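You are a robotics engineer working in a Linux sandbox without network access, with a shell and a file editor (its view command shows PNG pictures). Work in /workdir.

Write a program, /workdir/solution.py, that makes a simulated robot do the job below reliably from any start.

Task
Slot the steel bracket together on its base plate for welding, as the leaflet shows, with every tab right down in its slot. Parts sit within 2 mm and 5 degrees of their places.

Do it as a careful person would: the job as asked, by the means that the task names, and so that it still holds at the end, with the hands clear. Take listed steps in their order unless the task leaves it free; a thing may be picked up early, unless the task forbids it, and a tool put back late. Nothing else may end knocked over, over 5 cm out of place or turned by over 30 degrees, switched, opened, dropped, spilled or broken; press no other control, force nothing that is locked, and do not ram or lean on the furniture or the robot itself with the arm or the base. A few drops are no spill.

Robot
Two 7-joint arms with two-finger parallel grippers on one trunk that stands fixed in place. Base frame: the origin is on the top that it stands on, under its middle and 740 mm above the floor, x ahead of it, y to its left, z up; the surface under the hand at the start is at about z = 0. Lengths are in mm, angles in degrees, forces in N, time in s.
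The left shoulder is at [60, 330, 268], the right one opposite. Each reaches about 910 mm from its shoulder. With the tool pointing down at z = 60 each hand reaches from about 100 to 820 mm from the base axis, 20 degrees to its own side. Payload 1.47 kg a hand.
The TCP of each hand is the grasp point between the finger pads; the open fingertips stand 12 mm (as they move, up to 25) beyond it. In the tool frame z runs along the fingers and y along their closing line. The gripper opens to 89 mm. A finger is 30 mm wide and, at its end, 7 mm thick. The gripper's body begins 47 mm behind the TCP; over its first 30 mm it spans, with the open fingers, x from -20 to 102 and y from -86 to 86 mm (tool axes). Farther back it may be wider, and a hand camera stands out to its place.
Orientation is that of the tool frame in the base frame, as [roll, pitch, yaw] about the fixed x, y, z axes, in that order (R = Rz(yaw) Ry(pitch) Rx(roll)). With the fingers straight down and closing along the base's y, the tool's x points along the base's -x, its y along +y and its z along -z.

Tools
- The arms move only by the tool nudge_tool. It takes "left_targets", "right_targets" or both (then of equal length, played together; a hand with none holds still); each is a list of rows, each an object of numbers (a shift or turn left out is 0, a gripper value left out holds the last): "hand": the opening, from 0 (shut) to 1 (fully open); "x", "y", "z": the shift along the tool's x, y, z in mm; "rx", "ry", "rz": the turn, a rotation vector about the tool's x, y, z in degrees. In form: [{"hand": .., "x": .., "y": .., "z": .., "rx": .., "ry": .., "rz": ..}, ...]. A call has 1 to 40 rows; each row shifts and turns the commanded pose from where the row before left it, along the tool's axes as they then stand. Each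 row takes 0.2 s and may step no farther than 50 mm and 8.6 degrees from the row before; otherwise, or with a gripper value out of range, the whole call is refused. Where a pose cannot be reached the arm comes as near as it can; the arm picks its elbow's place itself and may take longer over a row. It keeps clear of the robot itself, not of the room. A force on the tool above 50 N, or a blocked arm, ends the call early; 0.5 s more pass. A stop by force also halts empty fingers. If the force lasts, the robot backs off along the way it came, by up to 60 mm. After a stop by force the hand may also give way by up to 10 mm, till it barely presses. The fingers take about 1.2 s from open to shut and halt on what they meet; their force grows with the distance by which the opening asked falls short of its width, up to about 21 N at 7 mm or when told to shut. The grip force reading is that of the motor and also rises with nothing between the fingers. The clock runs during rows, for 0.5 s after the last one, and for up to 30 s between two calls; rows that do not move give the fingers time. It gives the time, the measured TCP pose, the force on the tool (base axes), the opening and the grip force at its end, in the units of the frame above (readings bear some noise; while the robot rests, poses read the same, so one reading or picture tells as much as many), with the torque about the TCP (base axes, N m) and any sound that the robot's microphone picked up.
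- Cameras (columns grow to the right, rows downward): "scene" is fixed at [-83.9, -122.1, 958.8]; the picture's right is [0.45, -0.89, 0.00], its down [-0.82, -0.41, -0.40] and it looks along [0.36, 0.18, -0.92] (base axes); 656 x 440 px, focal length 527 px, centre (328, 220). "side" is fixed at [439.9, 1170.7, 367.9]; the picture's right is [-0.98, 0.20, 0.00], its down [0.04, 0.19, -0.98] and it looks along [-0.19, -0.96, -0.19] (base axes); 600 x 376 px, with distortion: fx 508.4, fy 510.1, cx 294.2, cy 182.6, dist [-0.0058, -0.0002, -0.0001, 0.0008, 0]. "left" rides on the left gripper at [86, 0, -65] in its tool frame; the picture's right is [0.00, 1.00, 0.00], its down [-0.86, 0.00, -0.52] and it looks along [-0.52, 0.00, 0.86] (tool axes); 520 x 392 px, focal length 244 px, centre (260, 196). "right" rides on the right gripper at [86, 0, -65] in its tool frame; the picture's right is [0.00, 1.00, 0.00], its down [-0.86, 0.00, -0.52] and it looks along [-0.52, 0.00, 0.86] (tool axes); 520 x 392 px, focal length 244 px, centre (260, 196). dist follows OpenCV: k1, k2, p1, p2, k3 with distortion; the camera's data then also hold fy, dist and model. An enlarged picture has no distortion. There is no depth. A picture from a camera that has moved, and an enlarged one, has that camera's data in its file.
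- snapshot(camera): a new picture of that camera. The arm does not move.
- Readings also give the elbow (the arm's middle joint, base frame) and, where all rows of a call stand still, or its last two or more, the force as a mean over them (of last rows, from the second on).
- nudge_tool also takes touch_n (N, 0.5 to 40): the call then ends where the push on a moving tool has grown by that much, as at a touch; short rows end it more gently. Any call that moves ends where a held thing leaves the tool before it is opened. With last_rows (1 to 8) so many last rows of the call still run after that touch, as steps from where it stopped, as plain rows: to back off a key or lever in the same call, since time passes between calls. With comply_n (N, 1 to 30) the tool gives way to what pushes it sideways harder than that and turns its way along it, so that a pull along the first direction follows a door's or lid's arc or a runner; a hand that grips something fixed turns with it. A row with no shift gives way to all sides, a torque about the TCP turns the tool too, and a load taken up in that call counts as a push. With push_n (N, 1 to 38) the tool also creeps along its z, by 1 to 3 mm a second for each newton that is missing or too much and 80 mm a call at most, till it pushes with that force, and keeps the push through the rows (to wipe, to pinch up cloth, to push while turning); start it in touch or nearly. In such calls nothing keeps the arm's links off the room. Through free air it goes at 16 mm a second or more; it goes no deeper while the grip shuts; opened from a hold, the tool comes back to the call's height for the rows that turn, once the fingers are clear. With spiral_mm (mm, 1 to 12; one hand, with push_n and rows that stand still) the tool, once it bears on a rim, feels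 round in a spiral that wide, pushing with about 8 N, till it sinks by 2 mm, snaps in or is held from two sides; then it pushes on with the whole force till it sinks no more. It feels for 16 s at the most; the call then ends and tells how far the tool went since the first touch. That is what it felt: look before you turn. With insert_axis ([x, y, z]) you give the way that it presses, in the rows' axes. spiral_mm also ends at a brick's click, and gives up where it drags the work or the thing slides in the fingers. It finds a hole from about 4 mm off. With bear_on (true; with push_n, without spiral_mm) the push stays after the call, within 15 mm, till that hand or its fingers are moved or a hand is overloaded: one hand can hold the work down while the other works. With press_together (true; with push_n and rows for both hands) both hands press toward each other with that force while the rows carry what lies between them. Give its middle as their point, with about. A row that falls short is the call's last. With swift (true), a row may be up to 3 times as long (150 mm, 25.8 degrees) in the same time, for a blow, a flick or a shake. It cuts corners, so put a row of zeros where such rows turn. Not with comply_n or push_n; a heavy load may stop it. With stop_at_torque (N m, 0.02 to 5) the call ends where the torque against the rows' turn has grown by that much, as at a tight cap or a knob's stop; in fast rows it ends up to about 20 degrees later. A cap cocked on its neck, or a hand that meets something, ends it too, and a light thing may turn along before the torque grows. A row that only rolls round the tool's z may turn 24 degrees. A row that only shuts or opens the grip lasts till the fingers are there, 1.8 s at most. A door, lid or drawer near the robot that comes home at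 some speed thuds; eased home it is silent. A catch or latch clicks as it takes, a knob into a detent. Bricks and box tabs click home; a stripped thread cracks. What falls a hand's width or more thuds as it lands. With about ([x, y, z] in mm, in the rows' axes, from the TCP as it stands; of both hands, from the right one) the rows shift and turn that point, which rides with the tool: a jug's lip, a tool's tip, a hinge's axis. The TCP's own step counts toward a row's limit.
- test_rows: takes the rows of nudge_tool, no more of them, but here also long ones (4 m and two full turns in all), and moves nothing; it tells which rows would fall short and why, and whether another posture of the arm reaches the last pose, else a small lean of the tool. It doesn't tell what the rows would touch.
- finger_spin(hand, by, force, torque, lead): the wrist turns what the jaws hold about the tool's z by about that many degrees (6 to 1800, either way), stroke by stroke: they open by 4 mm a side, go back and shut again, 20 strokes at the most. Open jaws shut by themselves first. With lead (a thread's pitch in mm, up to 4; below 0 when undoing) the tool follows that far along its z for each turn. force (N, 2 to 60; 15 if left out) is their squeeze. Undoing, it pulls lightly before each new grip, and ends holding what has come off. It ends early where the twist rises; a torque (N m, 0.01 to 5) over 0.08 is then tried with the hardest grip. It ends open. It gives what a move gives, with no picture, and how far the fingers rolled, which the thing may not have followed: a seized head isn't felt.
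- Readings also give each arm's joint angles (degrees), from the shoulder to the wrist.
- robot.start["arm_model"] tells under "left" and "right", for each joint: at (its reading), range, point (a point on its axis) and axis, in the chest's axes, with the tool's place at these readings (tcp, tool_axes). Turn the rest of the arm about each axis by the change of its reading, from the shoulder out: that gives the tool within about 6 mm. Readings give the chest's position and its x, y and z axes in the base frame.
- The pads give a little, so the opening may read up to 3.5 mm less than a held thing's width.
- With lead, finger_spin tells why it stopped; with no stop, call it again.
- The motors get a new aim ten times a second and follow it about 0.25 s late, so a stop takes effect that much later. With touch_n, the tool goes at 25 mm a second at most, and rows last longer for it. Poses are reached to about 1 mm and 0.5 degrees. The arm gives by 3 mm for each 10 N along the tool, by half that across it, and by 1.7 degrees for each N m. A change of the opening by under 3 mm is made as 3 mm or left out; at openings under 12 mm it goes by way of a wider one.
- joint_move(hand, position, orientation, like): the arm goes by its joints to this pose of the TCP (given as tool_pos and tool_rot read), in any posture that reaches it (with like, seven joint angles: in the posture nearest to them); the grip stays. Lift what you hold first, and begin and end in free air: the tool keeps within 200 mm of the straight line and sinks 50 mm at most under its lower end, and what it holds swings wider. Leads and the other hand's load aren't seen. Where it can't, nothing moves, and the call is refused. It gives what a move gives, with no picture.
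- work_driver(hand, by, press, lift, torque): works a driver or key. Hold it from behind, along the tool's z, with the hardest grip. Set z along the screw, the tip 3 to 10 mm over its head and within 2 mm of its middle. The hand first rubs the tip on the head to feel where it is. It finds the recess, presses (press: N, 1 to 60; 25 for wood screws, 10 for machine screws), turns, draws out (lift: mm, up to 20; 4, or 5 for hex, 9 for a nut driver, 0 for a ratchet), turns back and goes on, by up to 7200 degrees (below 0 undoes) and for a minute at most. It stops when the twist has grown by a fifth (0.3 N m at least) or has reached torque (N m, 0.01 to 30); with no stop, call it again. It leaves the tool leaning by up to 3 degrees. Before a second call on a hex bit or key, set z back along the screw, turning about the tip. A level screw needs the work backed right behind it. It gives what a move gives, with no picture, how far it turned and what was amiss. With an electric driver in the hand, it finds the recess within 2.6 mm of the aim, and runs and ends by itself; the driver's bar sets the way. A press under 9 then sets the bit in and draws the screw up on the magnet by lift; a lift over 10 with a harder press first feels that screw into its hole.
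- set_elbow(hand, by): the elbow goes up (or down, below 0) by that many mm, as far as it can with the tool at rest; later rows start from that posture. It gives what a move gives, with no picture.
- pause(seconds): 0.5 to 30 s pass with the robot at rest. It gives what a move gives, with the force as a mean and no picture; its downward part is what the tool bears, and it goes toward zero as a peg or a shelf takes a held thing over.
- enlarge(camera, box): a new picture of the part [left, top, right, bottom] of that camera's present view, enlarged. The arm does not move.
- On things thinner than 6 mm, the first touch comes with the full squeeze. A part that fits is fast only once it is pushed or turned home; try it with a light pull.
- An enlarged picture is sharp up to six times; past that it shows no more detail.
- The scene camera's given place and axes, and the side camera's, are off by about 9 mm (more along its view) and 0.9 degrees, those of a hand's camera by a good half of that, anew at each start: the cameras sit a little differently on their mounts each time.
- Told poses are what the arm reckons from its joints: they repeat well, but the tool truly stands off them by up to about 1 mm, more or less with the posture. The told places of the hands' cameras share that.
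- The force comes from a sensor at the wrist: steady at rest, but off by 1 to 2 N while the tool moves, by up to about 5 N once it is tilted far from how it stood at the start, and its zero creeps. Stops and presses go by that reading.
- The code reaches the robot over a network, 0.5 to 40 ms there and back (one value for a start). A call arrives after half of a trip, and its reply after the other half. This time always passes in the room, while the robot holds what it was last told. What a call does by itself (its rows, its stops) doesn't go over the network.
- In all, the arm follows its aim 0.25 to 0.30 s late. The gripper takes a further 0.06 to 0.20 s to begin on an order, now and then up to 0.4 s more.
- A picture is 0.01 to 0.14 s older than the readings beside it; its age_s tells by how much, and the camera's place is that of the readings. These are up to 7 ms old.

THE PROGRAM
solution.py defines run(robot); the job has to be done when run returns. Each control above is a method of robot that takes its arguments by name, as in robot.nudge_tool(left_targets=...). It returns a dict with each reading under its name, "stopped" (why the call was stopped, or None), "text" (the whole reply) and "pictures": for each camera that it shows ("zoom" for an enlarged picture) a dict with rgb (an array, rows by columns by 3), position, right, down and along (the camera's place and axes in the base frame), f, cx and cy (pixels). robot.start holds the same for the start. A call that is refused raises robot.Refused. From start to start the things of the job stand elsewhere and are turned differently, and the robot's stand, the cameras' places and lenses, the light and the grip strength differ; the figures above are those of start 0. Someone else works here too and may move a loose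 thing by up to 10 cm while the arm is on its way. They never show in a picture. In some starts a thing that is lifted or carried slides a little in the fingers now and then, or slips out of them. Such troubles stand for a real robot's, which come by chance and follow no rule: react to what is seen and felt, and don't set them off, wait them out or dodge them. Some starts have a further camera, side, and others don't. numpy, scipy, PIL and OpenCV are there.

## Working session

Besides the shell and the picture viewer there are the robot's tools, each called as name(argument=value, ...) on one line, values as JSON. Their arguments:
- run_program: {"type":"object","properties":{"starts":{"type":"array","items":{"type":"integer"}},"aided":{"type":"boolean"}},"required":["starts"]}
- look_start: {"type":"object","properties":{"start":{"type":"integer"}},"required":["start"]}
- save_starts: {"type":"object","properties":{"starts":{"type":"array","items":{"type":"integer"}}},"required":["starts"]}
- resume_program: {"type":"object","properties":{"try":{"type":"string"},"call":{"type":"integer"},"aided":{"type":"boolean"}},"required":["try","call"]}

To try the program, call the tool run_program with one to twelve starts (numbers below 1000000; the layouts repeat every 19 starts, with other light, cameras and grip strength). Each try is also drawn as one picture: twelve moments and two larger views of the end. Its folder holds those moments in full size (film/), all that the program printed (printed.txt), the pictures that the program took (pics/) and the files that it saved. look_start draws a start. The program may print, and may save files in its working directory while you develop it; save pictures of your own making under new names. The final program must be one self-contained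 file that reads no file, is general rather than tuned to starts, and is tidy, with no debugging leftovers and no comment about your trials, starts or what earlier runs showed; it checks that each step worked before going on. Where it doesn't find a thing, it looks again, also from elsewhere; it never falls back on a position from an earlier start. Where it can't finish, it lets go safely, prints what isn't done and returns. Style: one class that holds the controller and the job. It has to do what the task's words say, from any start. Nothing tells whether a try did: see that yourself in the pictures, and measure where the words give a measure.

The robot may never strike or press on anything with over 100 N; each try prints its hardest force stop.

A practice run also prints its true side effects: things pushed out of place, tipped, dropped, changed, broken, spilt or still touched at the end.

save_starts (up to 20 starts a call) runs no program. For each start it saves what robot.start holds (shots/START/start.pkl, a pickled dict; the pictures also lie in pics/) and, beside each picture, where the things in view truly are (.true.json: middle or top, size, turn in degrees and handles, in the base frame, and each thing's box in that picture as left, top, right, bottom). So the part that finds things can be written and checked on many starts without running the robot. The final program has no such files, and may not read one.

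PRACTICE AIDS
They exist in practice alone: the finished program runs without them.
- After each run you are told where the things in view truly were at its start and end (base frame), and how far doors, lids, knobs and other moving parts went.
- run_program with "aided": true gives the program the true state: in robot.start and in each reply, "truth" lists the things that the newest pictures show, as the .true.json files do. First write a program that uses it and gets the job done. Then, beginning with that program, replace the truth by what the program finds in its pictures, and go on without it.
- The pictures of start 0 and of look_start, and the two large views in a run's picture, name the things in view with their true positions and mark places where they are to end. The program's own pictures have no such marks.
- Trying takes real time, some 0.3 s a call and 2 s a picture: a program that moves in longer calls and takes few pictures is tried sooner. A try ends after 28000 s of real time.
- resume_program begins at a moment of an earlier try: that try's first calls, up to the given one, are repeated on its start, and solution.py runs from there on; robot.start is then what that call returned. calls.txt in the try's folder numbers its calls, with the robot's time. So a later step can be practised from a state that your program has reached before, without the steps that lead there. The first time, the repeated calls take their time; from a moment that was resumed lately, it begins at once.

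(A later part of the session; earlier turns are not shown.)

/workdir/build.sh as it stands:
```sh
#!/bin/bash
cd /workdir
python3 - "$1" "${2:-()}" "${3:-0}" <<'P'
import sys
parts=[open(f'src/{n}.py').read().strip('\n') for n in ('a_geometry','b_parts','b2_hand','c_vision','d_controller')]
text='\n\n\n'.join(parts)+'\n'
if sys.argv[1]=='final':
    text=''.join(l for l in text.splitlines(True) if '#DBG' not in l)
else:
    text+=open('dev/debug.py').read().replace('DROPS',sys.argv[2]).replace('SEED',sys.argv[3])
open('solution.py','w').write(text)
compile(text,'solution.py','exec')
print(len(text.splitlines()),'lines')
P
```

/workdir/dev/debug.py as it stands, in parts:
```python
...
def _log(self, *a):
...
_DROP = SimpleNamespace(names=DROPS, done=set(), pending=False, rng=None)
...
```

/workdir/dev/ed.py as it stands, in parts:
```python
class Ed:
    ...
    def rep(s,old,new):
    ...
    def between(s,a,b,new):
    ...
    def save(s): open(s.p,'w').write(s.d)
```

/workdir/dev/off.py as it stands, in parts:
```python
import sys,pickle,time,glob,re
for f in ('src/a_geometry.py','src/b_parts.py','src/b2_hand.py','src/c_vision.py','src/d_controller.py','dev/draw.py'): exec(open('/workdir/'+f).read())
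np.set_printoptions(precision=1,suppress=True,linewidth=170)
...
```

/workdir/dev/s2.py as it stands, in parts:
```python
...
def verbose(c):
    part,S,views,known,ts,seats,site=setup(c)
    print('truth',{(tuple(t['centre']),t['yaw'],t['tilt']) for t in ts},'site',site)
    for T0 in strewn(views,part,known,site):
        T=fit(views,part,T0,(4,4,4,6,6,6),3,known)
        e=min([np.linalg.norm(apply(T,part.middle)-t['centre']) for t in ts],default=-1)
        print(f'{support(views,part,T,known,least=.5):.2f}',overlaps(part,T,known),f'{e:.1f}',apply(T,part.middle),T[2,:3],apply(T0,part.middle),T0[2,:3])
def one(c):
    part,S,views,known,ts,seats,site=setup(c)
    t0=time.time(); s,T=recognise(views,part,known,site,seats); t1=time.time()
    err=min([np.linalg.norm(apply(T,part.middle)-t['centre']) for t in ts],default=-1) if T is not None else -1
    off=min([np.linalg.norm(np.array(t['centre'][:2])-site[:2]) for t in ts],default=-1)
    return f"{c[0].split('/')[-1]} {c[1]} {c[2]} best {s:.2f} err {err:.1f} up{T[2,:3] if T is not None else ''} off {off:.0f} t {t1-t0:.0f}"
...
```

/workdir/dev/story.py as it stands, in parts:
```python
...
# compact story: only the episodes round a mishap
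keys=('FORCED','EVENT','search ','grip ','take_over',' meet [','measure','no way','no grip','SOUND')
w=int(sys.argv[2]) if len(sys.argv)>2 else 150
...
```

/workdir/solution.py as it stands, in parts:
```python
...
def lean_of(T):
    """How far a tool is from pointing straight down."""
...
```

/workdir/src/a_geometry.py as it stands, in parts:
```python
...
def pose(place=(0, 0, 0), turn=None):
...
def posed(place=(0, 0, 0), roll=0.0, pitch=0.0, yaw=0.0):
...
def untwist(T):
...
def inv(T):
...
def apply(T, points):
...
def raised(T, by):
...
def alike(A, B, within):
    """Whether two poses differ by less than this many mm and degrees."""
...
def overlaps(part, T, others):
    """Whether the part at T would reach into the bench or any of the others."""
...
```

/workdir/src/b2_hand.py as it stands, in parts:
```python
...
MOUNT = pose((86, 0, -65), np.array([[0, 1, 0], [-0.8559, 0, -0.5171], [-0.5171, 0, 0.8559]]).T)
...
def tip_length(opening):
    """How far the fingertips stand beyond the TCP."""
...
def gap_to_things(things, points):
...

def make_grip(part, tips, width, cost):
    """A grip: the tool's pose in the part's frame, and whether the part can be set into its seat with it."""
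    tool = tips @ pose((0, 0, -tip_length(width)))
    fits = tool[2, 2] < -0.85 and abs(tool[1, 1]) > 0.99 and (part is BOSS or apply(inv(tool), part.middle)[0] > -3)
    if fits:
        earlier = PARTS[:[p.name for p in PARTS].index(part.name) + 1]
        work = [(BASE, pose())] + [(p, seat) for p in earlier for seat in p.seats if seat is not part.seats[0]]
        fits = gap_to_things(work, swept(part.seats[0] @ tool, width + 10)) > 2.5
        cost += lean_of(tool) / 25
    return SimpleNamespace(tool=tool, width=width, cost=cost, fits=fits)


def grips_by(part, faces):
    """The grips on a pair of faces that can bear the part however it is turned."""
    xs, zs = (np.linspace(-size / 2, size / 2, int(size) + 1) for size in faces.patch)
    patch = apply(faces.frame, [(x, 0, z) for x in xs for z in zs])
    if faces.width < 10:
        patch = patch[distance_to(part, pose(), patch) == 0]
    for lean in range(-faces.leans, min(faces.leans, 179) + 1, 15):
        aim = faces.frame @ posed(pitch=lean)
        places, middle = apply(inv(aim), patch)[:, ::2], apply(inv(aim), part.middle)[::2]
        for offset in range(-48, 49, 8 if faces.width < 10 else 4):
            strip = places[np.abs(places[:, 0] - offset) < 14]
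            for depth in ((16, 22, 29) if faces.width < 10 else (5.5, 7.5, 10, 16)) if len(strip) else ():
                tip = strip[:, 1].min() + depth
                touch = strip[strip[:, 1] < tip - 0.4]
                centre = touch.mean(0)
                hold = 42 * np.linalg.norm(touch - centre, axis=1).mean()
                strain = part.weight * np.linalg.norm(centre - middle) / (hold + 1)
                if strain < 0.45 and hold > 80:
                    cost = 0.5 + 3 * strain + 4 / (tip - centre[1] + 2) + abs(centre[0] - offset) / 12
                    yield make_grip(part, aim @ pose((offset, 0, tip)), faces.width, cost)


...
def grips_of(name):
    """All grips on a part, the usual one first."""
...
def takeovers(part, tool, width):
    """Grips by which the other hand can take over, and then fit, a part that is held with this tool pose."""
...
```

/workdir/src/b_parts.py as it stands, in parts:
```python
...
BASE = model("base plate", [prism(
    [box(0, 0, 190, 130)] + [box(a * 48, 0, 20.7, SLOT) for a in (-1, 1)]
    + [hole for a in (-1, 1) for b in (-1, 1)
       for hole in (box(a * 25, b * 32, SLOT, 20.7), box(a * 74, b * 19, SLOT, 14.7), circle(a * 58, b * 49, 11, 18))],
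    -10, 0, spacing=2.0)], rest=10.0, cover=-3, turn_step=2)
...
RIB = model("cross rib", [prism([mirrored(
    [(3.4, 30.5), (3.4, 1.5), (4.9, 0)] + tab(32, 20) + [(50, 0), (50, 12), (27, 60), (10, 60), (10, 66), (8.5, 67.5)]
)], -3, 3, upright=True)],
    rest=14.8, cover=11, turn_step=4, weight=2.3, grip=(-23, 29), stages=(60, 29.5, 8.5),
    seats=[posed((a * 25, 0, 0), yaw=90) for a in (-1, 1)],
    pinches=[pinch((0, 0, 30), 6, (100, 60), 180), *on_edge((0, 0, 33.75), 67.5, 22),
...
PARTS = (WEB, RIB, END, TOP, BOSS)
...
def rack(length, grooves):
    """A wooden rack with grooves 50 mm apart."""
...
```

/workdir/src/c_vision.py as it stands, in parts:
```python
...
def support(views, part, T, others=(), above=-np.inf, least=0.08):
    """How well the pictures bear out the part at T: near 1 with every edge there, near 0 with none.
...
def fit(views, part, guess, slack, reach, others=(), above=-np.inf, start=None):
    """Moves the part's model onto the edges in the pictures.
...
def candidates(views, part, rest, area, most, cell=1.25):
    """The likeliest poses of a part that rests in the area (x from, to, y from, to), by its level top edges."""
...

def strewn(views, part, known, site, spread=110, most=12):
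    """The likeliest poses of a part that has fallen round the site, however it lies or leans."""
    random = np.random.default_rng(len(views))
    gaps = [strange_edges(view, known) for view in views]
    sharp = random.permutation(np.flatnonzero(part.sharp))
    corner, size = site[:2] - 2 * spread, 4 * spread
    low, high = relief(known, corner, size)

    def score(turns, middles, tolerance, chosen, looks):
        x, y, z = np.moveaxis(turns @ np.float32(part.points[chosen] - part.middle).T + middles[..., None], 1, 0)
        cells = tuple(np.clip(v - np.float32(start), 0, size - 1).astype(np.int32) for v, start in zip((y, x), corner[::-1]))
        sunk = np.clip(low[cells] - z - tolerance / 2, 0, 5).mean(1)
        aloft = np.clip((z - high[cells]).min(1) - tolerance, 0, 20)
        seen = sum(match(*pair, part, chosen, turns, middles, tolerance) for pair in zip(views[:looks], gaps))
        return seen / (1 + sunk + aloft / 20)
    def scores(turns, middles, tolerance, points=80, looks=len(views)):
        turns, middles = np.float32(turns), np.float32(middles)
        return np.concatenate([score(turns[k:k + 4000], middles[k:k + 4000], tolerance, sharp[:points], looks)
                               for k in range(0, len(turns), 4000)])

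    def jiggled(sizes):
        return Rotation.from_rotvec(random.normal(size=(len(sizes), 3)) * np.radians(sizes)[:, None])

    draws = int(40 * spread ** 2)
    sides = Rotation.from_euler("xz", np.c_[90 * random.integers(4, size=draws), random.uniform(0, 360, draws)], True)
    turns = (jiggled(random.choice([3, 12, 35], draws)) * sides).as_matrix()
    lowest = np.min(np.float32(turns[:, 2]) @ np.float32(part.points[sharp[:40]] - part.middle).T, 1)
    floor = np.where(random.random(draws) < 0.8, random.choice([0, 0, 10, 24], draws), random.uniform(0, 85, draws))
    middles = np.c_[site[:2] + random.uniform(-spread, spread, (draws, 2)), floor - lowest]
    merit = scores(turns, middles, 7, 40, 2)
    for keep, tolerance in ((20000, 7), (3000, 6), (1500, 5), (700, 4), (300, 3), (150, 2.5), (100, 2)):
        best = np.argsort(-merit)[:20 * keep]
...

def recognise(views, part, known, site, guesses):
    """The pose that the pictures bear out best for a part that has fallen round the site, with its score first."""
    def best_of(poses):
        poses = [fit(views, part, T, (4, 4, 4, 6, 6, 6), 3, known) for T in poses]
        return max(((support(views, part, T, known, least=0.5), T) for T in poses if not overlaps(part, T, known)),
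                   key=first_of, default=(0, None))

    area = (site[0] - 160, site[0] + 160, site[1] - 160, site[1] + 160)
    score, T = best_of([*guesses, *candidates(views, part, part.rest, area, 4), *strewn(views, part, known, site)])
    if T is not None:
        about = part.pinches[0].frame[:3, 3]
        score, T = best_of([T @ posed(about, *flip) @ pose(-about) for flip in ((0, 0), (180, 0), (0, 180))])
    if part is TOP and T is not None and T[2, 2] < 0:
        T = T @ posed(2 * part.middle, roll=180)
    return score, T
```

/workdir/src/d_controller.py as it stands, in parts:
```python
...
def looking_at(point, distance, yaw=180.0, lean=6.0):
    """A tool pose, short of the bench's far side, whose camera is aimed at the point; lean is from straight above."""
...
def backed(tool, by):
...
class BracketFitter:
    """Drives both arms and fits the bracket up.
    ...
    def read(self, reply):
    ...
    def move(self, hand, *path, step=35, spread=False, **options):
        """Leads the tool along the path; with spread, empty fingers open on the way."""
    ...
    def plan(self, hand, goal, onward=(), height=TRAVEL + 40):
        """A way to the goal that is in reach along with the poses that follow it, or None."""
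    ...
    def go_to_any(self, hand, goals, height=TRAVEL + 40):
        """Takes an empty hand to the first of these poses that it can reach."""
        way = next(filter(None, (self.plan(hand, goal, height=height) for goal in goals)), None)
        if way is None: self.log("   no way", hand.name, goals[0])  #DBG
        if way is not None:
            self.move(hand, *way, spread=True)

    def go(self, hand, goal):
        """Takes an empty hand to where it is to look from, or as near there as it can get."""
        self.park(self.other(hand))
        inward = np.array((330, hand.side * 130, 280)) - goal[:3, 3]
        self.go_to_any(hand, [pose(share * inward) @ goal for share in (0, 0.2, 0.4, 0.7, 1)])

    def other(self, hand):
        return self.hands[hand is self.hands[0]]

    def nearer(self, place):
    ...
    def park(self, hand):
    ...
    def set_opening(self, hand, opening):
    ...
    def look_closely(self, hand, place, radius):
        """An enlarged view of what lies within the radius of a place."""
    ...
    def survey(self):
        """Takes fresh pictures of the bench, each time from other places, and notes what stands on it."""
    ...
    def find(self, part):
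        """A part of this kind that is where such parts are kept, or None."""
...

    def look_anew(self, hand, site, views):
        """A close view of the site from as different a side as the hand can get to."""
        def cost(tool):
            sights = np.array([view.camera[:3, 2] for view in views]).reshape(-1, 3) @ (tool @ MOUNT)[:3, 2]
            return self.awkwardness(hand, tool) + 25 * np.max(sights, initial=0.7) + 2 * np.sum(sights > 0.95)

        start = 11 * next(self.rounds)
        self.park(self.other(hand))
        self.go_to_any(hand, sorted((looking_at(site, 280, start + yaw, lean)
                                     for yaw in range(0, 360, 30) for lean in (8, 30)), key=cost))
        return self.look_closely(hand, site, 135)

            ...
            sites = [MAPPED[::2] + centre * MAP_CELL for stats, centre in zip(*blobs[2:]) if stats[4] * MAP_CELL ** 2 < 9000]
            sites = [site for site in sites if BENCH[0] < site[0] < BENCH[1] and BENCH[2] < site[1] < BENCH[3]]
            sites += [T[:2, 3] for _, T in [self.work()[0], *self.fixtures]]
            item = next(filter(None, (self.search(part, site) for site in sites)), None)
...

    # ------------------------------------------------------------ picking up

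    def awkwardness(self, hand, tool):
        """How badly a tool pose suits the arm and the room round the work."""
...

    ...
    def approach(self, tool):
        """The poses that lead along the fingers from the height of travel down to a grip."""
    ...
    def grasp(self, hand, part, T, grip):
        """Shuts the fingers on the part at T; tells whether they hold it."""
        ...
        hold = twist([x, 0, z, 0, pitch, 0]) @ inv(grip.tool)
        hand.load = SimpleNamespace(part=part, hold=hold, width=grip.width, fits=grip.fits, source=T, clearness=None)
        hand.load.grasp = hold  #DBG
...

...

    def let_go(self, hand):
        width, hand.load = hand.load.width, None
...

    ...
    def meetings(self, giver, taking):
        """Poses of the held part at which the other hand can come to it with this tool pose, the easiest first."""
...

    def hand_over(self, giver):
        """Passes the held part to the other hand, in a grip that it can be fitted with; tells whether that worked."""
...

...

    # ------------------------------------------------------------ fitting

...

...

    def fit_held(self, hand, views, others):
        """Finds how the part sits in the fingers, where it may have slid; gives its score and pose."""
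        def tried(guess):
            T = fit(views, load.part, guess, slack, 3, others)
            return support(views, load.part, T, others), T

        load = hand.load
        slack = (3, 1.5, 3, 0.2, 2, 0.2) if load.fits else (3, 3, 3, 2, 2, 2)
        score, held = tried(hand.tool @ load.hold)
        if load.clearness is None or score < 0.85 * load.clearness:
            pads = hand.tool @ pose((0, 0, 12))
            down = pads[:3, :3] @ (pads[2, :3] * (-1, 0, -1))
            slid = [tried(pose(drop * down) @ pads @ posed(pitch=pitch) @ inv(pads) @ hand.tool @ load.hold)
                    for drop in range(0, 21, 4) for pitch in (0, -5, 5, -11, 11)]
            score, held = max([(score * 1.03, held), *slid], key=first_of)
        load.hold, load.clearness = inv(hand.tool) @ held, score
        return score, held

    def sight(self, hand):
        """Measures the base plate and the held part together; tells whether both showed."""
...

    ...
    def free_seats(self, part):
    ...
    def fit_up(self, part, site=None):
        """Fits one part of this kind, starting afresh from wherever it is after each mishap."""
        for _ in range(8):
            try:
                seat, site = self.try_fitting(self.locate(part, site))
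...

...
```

View /tmp/m.png

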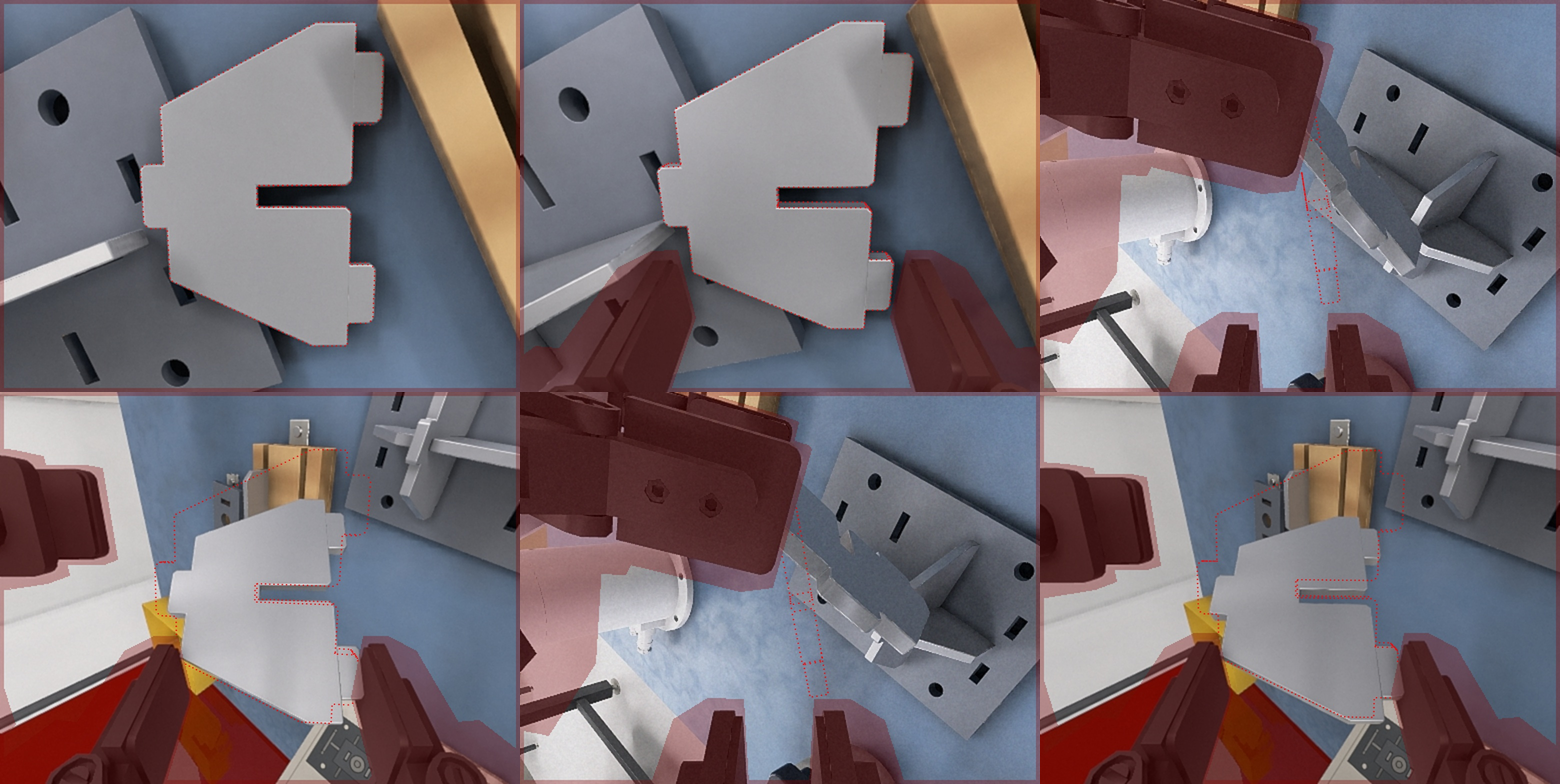

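```bash
cd /workdir && cat > /tmp/e.py <<'EOF'
import sys; sys.path.insert(0,'dev')
from ed import Ed
e=Ed('src/b2_hand.py')
e.rep('''def make_grip(part, tips, width, cost):
    """A grip: the tool's pose in the part's frame, and whether the part can be set into its seat with it."""
''','''def make_grip(part, tips, width, cost, pads=(0, 0, -12)):
    """A grip: the tool's pose in the part's frame, where the pads bear, and whether it does for fitting the part."""
''')
e.rep("    return SimpleNamespace(tool=tool, width=width, cost=cost, fits=fits)","    return SimpleNamespace(tool=tool, width=width, cost=cost, fits=fits, pads=inv(tool) @ tips @ pose(pads))")
e.rep("yield make_grip(part, aim @ pose((offset, 0, tip)), faces.width, cost)","yield make_grip(part, aim @ pose((offset, 0, tip)), faces.width, cost,\n                                    (centre[0] - offset, 0, centre[1] - tip))")
e.save()

e=Ed('src/c_vision.py')
e.rep("def strewn(views, part, known, site, spread=110, most=12):","def strewn(views, part, known, site, spread, most=12):")
e.rep("    corner, size = site[:2] - 2 * spread, 4 * spread\n","    corner, size = site[:2] - spread - 90, 2 * (spread + 90)\n")
e.rep("draws = int(40 * spread ** 2)","draws = 40 * spread ** 2 + 50000")
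e.rep("def recognise(views, part, known, site, guesses):","def recognise(views, part, known, site, spread, guesses):")
e.rep('''    area = (site[0] - 160, site[0] + 160, site[1] - 160, site[1] + 160)
    score, T = best_of([*guesses, *candidates(views, part, part.rest, area, 4), *strewn(views, part, known, site)])
''','''    area = np.repeat(site[:2], 2) + np.tile((-1, 1), 2) * (spread + part.radius)
    score, T = best_of([*guesses, *candidates(views, part, part.rest, area, 4),
                        *strewn(views, part, known, site, spread)])
''')
e.save()

e=Ed()
e.between('    def look_anew(self, hand, site, views):','    # ------------------------------------------------------------ picking up','''    def look_round(self, site, distance, radius, number, views=()):
        """Adds this many close views of a site to the given ones, from as different sides as a hand can get to."""
        def cost(tool):
            likeness = np.array([view.camera[:3, 2] @ (tool @ MOUNT)[:3, 2] for view in views])
            return self.awkwardness(hand, tool) + 25 * np.max(likeness, initial=0.7) + 2 * np.sum(likeness > 0.95)

        hand, views, start = self.nearer(site), list(views), 11 * next(self.rounds)
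        self.park(self.other(hand))
        for _ in range(number):
            tools = [looking_at(site, distance, start + yaw, lean) for yaw in range(0, 360, 30) for lean in (8, 30)]
            self.go_to_any(hand, [*sorted(tools, key=cost), *self.nearby(hand, tools[6])])
            views.append(self.look_closely(hand, site, radius))
        return views

    def search(self, part, site):
        """A part of this kind that has fallen round the site, however it lies or leans, or None."""
        site, views, known = np.array([*site[:2], 15]), [], self.things()
        seats = [self.base @ seat for seat in self.free_seats(part)]
        for number in (3, 2):
            views = self.look_round(site, 280, 140, number, views)
            score, T = recognise(views, part, known, site, 115, seats)
            self.log("search", views[0].n, len(views), part.name, score, T, site, T is not None and self.true(part, T))  #DBG
            for view in views if T is not None else (): self.show(view, [(part, T, known)])  #DBG
            if score > 0.3:
                middle = apply(T, part.middle)
                close = self.look_round(middle, 270 - min(middle[2], 40), part.radius + 20, 3)
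                score, T = recognise(close, part, known, middle, 25, [T])
                self.log("verify", close[0].n, 3, part.name, score, T, middle, T is not None and self.true(part, T))  #DBG
                for view in close if T is not None else (): self.show(view, [(part, T, known)])  #DBG
                if score > 0.48:
                    return SimpleNamespace(part=part, T=T, score=score, views=close)
        return None

    def locate(self, part, site):
        """The next part of this kind: the one last seen at the site if there is one, or else one from its rack."""
        item = self.find(part) if site is None else self.search(part, site)
        if item is None:
            self.survey()
            item = self.find(part)
        if item is None:
            last = self.base[:2, 3] if site is None else site[:2]
            sites = sorted(product((130, 290, 450), range(-340, 341, 170)), key=lambda at: np.linalg.norm(at - last))
            item = next(filter(None, (self.search(part, at) for at in sites)), None)
        if item is None:
            raise RuntimeError(f"no {part.name} is to be seen")
        return item

''')
e.between('    def go(self, hand, goal):','    def other(self, hand):','''    def nearby(self, hand, goal):
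        """The goal, and poses ever farther from it towards the middle of the hand's reach."""
        inward = np.array((330, hand.side * 130, 280)) - goal[:3, 3]
        return [pose(share * inward) @ goal for share in (0, 0.2, 0.4, 0.7, 1)]

    def go(self, hand, goal):
        """Takes an empty hand to where it is to look from, or as near there as it can get."""
        self.park(self.other(hand))
        self.go_to_any(hand, self.nearby(hand, goal))

''')
e.rep("hand.load = SimpleNamespace(part=part, hold=hold, width=grip.width, fits=grip.fits, source=T, clearness=None)","hand.load = SimpleNamespace(**vars(grip), part=part, hold=hold, source=T, clearness=None)")
e.rep('''        if way is None:
            return None
        hand, grip, opening, turn = way
''','''        if way is None:
            self.drag(item)
            return None
        hand, grip, opening, turn = way
''')
e.rep('''    def let_go(self, hand):''','''    def ways_out(self, item):
        """The level shifts by which a loose part can slide, those that bring it into the open first."""
        def openness(shift):
            shadow = apply(item.T, item.part.points) * (1, 1, 0) + shift + (0, 0, 2)
            astray = np.linalg.norm(np.maximum(np.abs(shadow.mean(0)[:2] - (290, 0)) - (90, 250), 0))
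            return gap_to_things(things, shadow) + np.linalg.norm(shift) / 10 - astray / 2

        things = self.things()
        shifts = [apply(posed(yaw=bearing), (length, 0, 0)) for bearing in range(0, 360, 20) for length in (25, 50, 75)]
        return sorted((shift for shift in shifts if not any(
            overlaps(item.part, pose(share * shift) @ item.T, things) for share in np.linspace(0.15, 1, 6))),
            key=openness, reverse=True)

    def drag(self, item):
        """Draws a part that cannot be taken where it lies into the open, with the shut fingertips pressed on it."""
        part, things, options = item.part, self.things(), []
        hand, points = self.nearer(item.T[:3, 3]), apply(item.T, part.points)
        for along in (0, -0.4, 0.4):
            spot = apply(item.T, part.middle + (along * part.radius, 0, 0))
            spot[2] = np.max(points[np.linalg.norm(points[:, :2] - spot[:2], axis=1) < 16, 2], initial=spot[2] + 3)
            for (rank, shift), yaw, lean in product(enumerate(self.ways_out(item)[:5]), range(0, 360, 30), (0, -20)):
                tool = backed(posed(spot, 180, lean, yaw), tip_length(0))
                risk = sum(self.risk(pose(share * shift) @ tool, 0, 0, things) for share in (0, 0.5, 1))
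                cost = risk + rank / 2 + abs(along) + abs(lean) / 10 + self.awkwardness(hand, tool)
                options += [(cost, tool, shift)] if risk < np.inf else []
        self.park(self.other(hand))
        for _, tool, shift in sorted(options, key=first_of):
            hover, near, at = self.approach(tool)
            way = self.plan(hand, hover, [at, pose(shift) @ at])
            if way is not None:
                self.log("drag", hand.name, tool, shift)  #DBG
                self.move(hand, *way)
                self.set_opening(hand, 0)
                self.move(hand, near, backed(at, -6), step=4, touch_n=3)
                self.move(hand, pose(shift) @ hand.tool, step=3, push_n=6)
                self.move(hand, backed(hand.tool, 15), pose(shift) @ hover, step=8)
                return

    def let_go(self, hand):''')
e.between('    def hand_over(self, giver):','    # ------------------------------------------------------------ fitting','''    def meet(self, giver):
        """Brings both hands together for passing the held part; gives the part's turn and the new grip, or None."""
        load, taker = giver.load, self.other(giver)
        self.park(taker)
        for turn, grip in islice(takeovers(load.part, inv(load.hold), load.width), 3):
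            for held in self.meetings(giver, turn @ grip.tool)[:12]:
                at = held @ turn @ grip.tool
                way = self.plan(giver, held @ inv(load.hold), height=190)
                if way is None or self.plan(taker, backed(at, 130), [backed(at, 60)], 0) is None:
                    continue
                self.move(giver, *way)
                way = self.plan(taker, backed(at, 130), [at], 0)
                if way is not None:
                    self.log("meet", held, "giver", giver.tool, "taker", at, "tips", apply(turn @ grip.tool, (0, 0, tip_length(grip.width))))  #DBG
                    self.move(taker, *way, backed(at, 70))
                    return turn, grip
        return None

    def hand_over(self, giver):
        """Passes the held part to the other hand, in a grip that it can be fitted with; tells whether that worked."""
        load, taker = giver.load, self.other(giver)
        for turn, grip in islice(iter(lambda: self.meet(giver), None), 4):
            self.set_opening(taker, grip.width + 12)
            planned = giver.tool @ load.hold
            views = [self.look_closely(hand, apply(planned, load.part.middle), load.part.radius + 15)
                     for hand in (taker, giver)]
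            score, T = self.fit_held(giver, views, ())
            T = fit(views[:1], load.part, T, (1, 1, 1, 0.3, 0.3, 0.3), 2)
            self.log("take_over", views[0].n, load.part.name, score, untwist(inv(load.grasp) @ load.hold), self.true(load.part, T))  #DBG
            for view in views: self.show(view, [(load.part, T)])  #DBG
            if score > 0.3 and alike(planned, T, 10) and self.take_over(taker, T @ turn, grip):
                return True
            self.set_opening(taker, grip.width + 12)
            self.move(taker, backed(taker.tool, 70), step=8)
        return False

    def take_over(self, taker, T, grip):
        """Grips the part that the other hand holds at T, which then lets go; tells whether that worked."""
        giver = self.other(taker)
        load, at = giver.load, T @ grip.tool
        self.move(taker, backed(at, 45))
        if self.move(taker, at, step=4, touch_n=4) or not self.grasp(taker, load.part, T, grip):
            return False
        giver.load, taker.load.source = None, self.homes.get(load.part.name, load.source)
        self.set_opening(giver, load.width + 10)
        self.move(giver, backed(giver.tool, 70), step=8)
        self.park(giver)
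        return True

''')
e.between('    def fit_held(self, hand, views, others):','    def sight(self, hand):','''    def fit_held(self, hand, views, others):
        """Finds how the part sits in the fingers, where it may have slid or swung; gives its score and pose."""
        def tried(drop, swing):
            pads = hand.tool @ load.pads
            down = pads[:3, :3] @ (pads[2, :3] * (-1, 0, -1))
            guess = pose(drop * down) @ pads @ posed(pitch=swing) @ inv(pads) @ hand.tool @ load.hold
            T = fit(views, load.part, guess, (3, 1.5, 3, 0.2, 2, 0.2) if load.fits else (3, 3, 3, 2, 2, 2), 3, others)
            return support(views, load.part, T, others) * (1 if drop or swing else 1.03), T

        load = hand.load
        best = tried(0, 0)
        if load.clearness is None or best[0] < 0.85 * load.clearness:
            best = max((tried(*slide) for slide in product(range(0, 21, 4), (0, -5, 5, -11, 11))), key=first_of)
        if best[0] < 0.5:
            best = max(best, *(tried(*slide) for slide in product((0, 5, 10), range(-64, 65, 8))), key=first_of)
        load.clearness, load.hold = best[0], inv(hand.tool) @ best[1]
        return best

''')
e.rep("for _ in range(8):\n            try:","for _ in range(14):\n            try:")
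e.save()
d=open('dev/s2.py').read()
d=d.replace("strewn(views,part,known,site)","strewn(views,part,known,site,115)").replace("recognise(views,part,known,site,seats)","recognise(views,part,known,site,115,seats)")
open('dev/s2.py','w').write(d)
d=open('dev/story.py').read()
d=d.replace("'search ',","'search ','verify','drag',")
open('dev/story.py','w').write(d)
EOF
python3 /tmp/e.py && ./build.sh dev 3 2 && export OMP_NUM_THREADS=1 OPENBLAS_NUM_THREADS=1 && cat > /tmp/t.py <<'EOF'
exec(open('/workdir/dev/off.py').read())
for n in ('long web','cross rib','top plate','round boss'):
    g=grips_of(n); print(n,len(g),g[0].pads[:3,3],g[-1].pads[:3,3])
s=load('/workdir/runs/016_start0',50)
F=BracketFitter.__new__(BracketFitter); F.things=lambda:s.things; F.heights=np.zeros((280,180))
item=SimpleNamespace(part=RIB,T=posed((227,166,6),-82,3,152))
t=time.time(); print(F.ways_out(item)[:6],time.time()-t)
s=load('/workdir/runs/016_start1',44)
print(overlaps(RIB,raised(s.base@RIB.seats[0],9),s.things[:2]),overlaps(RIB,raised(s.base@RIB.seats[1],9),s.things[:2]),[overlaps(p,s.base@t,[(BASE,s.base)]+[(q,s.base@u) for q in PARTS for u in q.seats if u is not t]) for p in PARTS for t in p.seats])
EOF
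python3 /tmp/t.py
```

```text
1523 lines
long web 872 [ 0.  -0.  12.7] [ 6.3  0.  18.2]
cross rib 1277 [ 0.   0.  12.7] [12.1 -0.  12.9]
top plate 1129 [0.  0.  9.6] [-10.6  -0.   19.3]
round boss 727 [ 0.  -0.  12.6] [12.2 -0.  20. ]
[array([75.,  0.,  0.]), array([ 70.5, -25.7,   0. ]), array([50.,  0.,  0.]), array([ 47. , -17.1,   0. ]), array([25.,  0.,  0.]), array([ 19.2, -16.1,   0. ])] 0.1340477466583252
False False [False, False, False, False, False, False, False]
```

```bash
cd /workdir && cat >> dev/debug.py <<'EOF'

_come_to = BracketFitter.come_to
_NOGRIP = set()
def _come(self, item):
    key = len(self.fitted)
    if item.views and key not in _NOGRIP and _DROP.names:
        _NOGRIP.add(key)
        if lean_of(item.T @ posed(roll=180)) > 5 and _DROP.rng.random() < NOGRIP:
            _log(self, 'no grip (forced)')
            return None
    return _come_to(self, item)
BracketFitter.come_to = _come
EOF
sed -i 's/"${3:-0}" <</"${3:-0}" "${4:-0}" <</; s/.replace(.SEED.,sys.argv\[3\])/&.replace("< NOGRIP","< "+sys.argv[4])/' build.sh && ./build.sh dev 3 2 0.5 && tail -5 solution.py
```

```text
1535 lines
        if lean_of(item.T @ posed(roll=180)) > 5 and _DROP.rng.random() < 0.5:
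            _log(self, 'no grip (forced)')
            return None
    return _come_to(self, item)
BracketFitter.come_to = _come
```

run_program(starts=[4,5,6,7,8,9,10,11], aided=true)

```text
start 4: the program ran to its end; ended at 1244 s after 791 calls; force stops 2, the hardest at 60 N; side effects: none; picture: runs/017_start4/film.png
truly, at the start (base frame, mm): slotted base plate middle [280.0, -40.0, 5.0], turned -166.0 degrees; long web middle [210.0, 165.0, 40.0], turned 0.0 degrees; cross rib middle [210.0, 215.0, 44.0], turned 0.0 degrees; end plate middle [210.0, 265.0, 29.0], turned 0.0 degrees; cross rib middle [210.0, -165.0, 44.0], turned 0.0 degrees; end plate middle [210.0, -215.0, 29.0], turned 0.0 degrees; top plate middle [250.0, -300.0, 16.0], turned 0.0 degrees; round boss middle [111.0, -124.0, 15.0], turned 147.0 degrees; leaflet middle [512.0, 17.0, 133.0], turned -88.0 degrees; arc screen middle [730.0, 0.0, 194.0], turned 0.0 degrees; parts bin middle [550.0, -470.0, 35.0], turned -87.0 degrees
truly, at the end (base frame, mm): slotted base plate middle [280.0, -40.0, 5.0], turned -166.0 degrees; long web middle [280.0, -40.0, 35.0], turned 14.0 degrees; cross rib middle [304.0, -35.0, 39.0], turned 104.0 degrees; end plate middle [352.0, -22.0, 24.0], turned 104.0 degrees; cross rib middle [256.0, -47.0, 39.0], turned -76.0 degrees; end plate middle [209.0, -58.0, 24.0], turned 104.0 degrees; top plate middle [280.0, -41.0, 74.0], turned 14.0 degrees; round boss middle [280.0, -40.0, 86.0], turned 153.0 degrees; parts bin middle [550.0, 470.0, 35.0], turned -93.0 degrees; parts bin middle [550.0, -470.0, 35.0], turned -87.0 degrees

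start 5: the program ran to its end; ended at 819 s after 435 calls; force stops 0; side effects: none; picture: runs/017_start5/film.png
truly, at the start (base frame, mm): slotted base plate middle [353.0, 116.0, 5.0], turned -101.0 degrees; long web middle [310.0, 265.0, 40.0], turned 0.0 degrees; cross rib middle [310.0, 315.0, 44.0], turned 0.0 degrees; end plate middle [310.0, 365.0, 29.0], turned 0.0 degrees; cross rib middle [310.0, -65.0, 44.0], turned 0.0 degrees; end plate middle [310.0, -115.0, 29.0], turned 0.0 degrees; top plate middle [350.0, -204.0, 16.0], turned 0.0 degrees; round boss middle [99.0, -185.0, 15.0], turned 159.0 degrees; leaflet middle [581.0, 95.0, 133.0], turned -93.0 degrees
truly, at the end (base frame, mm): slotted base plate middle [353.0, 116.0, 5.0], turned -101.0 degrees; long web middle [353.0, 116.0, 35.0], turned 79.0 degrees; cross rib middle [358.0, 141.0, 39.0], turned -12.0 degrees; end plate middle [368.0, 188.0, 24.0], turned -11.0 degrees; cross rib middle [348.0, 92.0, 39.0], turned -11.0 degrees; end plate middle [339.0, 44.0, 24.0], turned -11.0 degrees; top plate middle [353.0, 117.0, 74.0], turned -102.0 degrees; round boss middle [353.0, 117.0, 86.0], turned -156.0 degrees

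start 6: the program ran to its end; ended at 1109 s after 539 calls; force stops 0; side effects: none; picture: runs/017_start6/film.png
truly, at the start (base frame, mm): slotted base plate middle [238.0, 86.0, 5.0], turned -25.0 degrees; long web middle [310.0, 265.0, 40.0], turned 0.0 degrees; cross rib middle [310.0, 315.0, 44.0], turned 0.0 degrees; end plate middle [310.0, 365.0, 29.0], turned 0.0 degrees; cross rib middle [310.0, -65.0, 44.0], turned 0.0 degrees; end plate middle [310.0, -115.0, 29.0], turned 0.0 degrees; top plate middle [350.0, -200.0, 16.0], turned 0.0 degrees; round boss middle [366.0, -322.0, 15.0], turned -57.0 degrees; leaflet middle [556.0, 71.0, 133.0], turned -81.0 degrees; parts bin middle [650.0, -370.0, 35.0], turned -87.0 degrees
truly, at the end (base frame, mm): slotted base plate middle [242.0, 57.0, 5.0], turned 11.0 degrees; long web middle [243.0, 57.0, 35.0], turned 11.0 degrees; cross rib middle [267.0, 61.0, 39.0], turned 101.0 degrees; end plate middle [315.0, 70.0, 24.0], turned 101.0 degrees; cross rib middle [218.0, 52.0, 39.0], turned -80.0 degrees; end plate middle [170.0, 43.0, 24.0], turned -79.0 degrees; top plate middle [243.0, 56.0, 74.0], turned 11.0 degrees; round boss middle [243.0, 56.0, 86.0], turned 59.0 degrees

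start 7: the program ran to its end; ended at 981 s after 478 calls; force stops 0; side effects: none; picture: runs/017_start7/film.png
truly, at the start (base frame, mm): slotted base plate middle [250.0, 108.0, 5.0], turned 123.0 degrees; long web middle [260.0, 265.0, 40.0], turned 0.0 degrees; cross rib middle [260.0, 315.0, 44.0], turned 0.0 degrees; end plate middle [260.0, 365.0, 29.0], turned 0.0 degrees; cross rib middle [260.0, -65.0, 44.0], turned 0.0 degrees; end plate middle [260.0, -115.0, 29.0], turned 0.0 degrees; top plate middle [304.0, -204.0, 16.0], turned 1.0 degrees; round boss middle [248.0, -322.0, 15.0], turned 13.0 degrees; leaflet middle [502.0, 153.0, 133.0], turned -86.0 degrees; parts bin middle [600.0, -370.0, 35.0], turned -87.0 degrees; arc screen middle [780.0, 100.0, 194.0], turned 0.0 degrees
truly, at the end (base frame, mm): slotted base plate middle [250.0, 108.0, 5.0], turned 123.0 degrees; long web middle [250.0, 108.0, 35.0], turned 123.0 degrees; cross rib middle [236.0, 129.0, 39.0], turned 33.0 degrees; end plate middle [209.0, 170.0, 24.0], turned 33.0 degrees; cross rib middle [263.0, 87.0, 39.0], turned 33.0 degrees; end plate middle [290.0, 46.0, 24.0], turned 33.0 degrees; top plate middle [250.0, 108.0, 74.0], turned -57.0 degrees; round boss middle [250.0, 107.0, 86.0], turned 19.0 degrees; parts bin middle [600.0, -370.0, 35.0], turned -87.0 degrees; leaflet middle [502.0, 153.0, 133.0], turned -86.0 degrees; parts bin middle [600.0, 570.0, 35.0], turned -93.0 degrees

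start 8: the program ran to its end; ended at 977 s after 538 calls; force stops 0; side effects: none; picture: runs/017_start8/film.png
truly, at the start (base frame, mm): slotted base plate middle [213.0, 45.0, 5.0], turned -16.0 degrees; long web middle [260.0, 215.0, 40.0], turned 0.0 degrees; cross rib middle [260.0, 265.0, 44.0], turned 0.0 degrees; end plate middle [260.0, 315.0, 29.0], turned 0.0 degrees; cross rib middle [260.0, -115.0, 44.0], turned 0.0 degrees; end plate middle [260.0, -165.0, 29.0], turned 0.0 degrees; top plate middle [298.0, -245.0, 16.0], turned 0.0 degrees; round boss middle [151.0, -227.0, 15.0], turned 101.0 degrees; leaflet middle [555.0, -40.0, 133.0], turned -89.0 degrees; arc screen middle [780.0, 50.0, 194.0], turned 0.0 degrees; parts bin middle [600.0, -420.0, 35.0], turned -87.0 degrees
truly, at the end (base frame, mm): slotted base plate middle [213.0, 45.0, 5.0], turned -16.0 degrees; long web middle [214.0, 45.0, 35.0], turned -17.0 degrees; cross rib middle [189.0, 52.0, 39.0], turned -106.0 degrees; end plate middle [142.0, 66.0, 24.0], turned 73.0 degrees; cross rib middle [237.0, 38.0, 39.0], turned -107.0 degrees; end plate middle [284.0, 24.0, 24.0], turned -106.0 degrees; top plate middle [213.0, 45.0, 74.0], turned -17.0 degrees; round boss middle [214.0, 44.0, 86.0], turned -54.0 degrees; parts bin middle [600.0, -420.0, 35.0], turned -87.0 degrees; parts bin middle [600.0, 520.0, 35.0], turned -93.0 degrees

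start 9: the program ran to its end; ended at 834 s after 421 calls; force stops 0; side effects: none; picture: runs/017_start9/film.png
truly, at the start (base frame, mm): slotted base plate middle [245.0, 128.0, 5.0], turned -173.0 degrees; long web middle [310.0, 265.0, 40.0], turned 0.0 degrees; cross rib middle [310.0, 315.0, 44.0], turned 0.0 degrees; end plate middle [310.0, 365.0, 29.0], turned 0.0 degrees; cross rib middle [310.0, -65.0, 44.0], turned 0.0 degrees; end plate middle [310.0, -115.0, 29.0], turned 0.0 degrees; top plate middle [355.0, -202.0, 16.0], turned -4.0 degrees; round boss middle [427.0, 64.0, 15.0], turned 30.0 degrees; leaflet middle [601.0, 102.0, 133.0], turned -94.0 degrees; parts bin middle [650.0, 570.0, 35.0], turned -93.0 degrees; arc screen middle [830.0, 100.0, 194.0], turned 0.0 degrees
truly, at the end (base frame, mm): slotted base plate middle [245.0, 128.0, 5.0], turned -173.0 degrees; long web middle [246.0, 127.0, 35.0], turned 7.0 degrees; cross rib middle [270.0, 130.0, 39.0], turned 97.0 degrees; end plate middle [319.0, 136.0, 24.0], turned 97.0 degrees; cross rib middle [221.0, 125.0, 39.0], turned -83.0 degrees; end plate middle [172.0, 119.0, 24.0], turned 97.0 degrees; top plate middle [246.0, 128.0, 74.0], turned 7.0 degrees; round boss middle [246.0, 128.0, 86.0], turned 5.0 degrees

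start 10: the program ran to its end; ended at 894 s after 501 calls; force stops 0; side effects: none; picture: runs/017_start10/film.png
truly, at the start (base frame, mm): slotted base plate middle [238.0, 83.0, 5.0], turned -83.0 degrees; long web middle [310.0, 265.0, 40.0], turned 0.0 degrees; cross rib middle [310.0, 315.0, 44.0], turned 0.0 degrees; end plate middle [310.0, 365.0, 29.0], turned 0.0 degrees; cross rib middle [310.0, -65.0, 44.0], turned 0.0 degrees; end plate middle [310.0, -115.0, 29.0], turned 0.0 degrees; top plate middle [350.0, -200.0, 16.0], turned 0.0 degrees; round boss middle [167.0, -204.0, 15.0], turned -112.0 degrees; leaflet middle [567.0, 132.0, 133.0], turned -98.0 degrees; parts bin middle [650.0, -370.0, 35.0], turned -87.0 degrees; arc screen middle [830.0, 100.0, 194.0], turned 0.0 degrees
truly, at the end (base frame, mm): slotted base plate middle [238.0, 83.0, 5.0], turned -83.0 degrees; long web middle [238.0, 82.0, 35.0], turned 96.0 degrees; cross rib middle [240.0, 58.0, 39.0], turned 6.0 degrees; end plate middle [230.0, 156.0, 24.0], turned 7.0 degrees; cross rib middle [235.0, 107.0, 39.0], turned 6.0 degrees; end plate middle [247.0, 9.0, 24.0], turned 6.0 degrees; top plate middle [238.0, 83.0, 74.0], turned -84.0 degrees; round boss middle [238.0, 82.0, 86.0], turned -113.0 degrees

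start 11: the program ran to its end; ended at 1038 s after 506 calls; force stops 0; side effects: none; picture: runs/017_start11/film.png
truly, at the start (base frame, mm): slotted base plate middle [291.0, 98.0, 5.0], turned -59.0 degrees; long web middle [310.0, 265.0, 40.0], turned 0.0 degrees; cross rib middle [310.0, 315.0, 44.0], turned 0.0 degrees; end plate middle [310.0, 365.0, 29.0], turned 0.0 degrees; cross rib middle [310.0, -65.0, 44.0], turned 0.0 degrees; end plate middle [310.0, -115.0, 29.0], turned 0.0 degrees; top plate middle [345.0, -205.0, 16.0], turned 7.0 degrees; round boss middle [238.0, -144.0, 15.0], turned 150.0 degrees; leaflet middle [613.0, 80.0, 133.0], turned -88.0 degrees; arc screen middle [830.0, 100.0, 194.0], turned 0.0 degrees; parts bin middle [650.0, -370.0, 35.0], turned -87.0 degrees; parts bin middle [650.0, 570.0, 35.0], turned -93.0 degrees
truly, at the end (base frame, mm): slotted base plate middle [291.0, 98.0, 5.0], turned -59.0 degrees; long web middle [291.0, 98.0, 35.0], turned -59.0 degrees; cross rib middle [278.0, 119.0, 39.0], turned 31.0 degrees; end plate middle [253.0, 162.0, 24.0], turned 31.0 degrees; cross rib middle [304.0, 77.0, 39.0], turned 31.0 degrees; end plate middle [329.0, 35.0, 24.0], turned 31.0 degrees; top plate middle [291.0, 98.0, 74.0], turned -59.0 degrees; round boss middle [291.0, 99.0, 86.0], turned 106.0 degrees
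```

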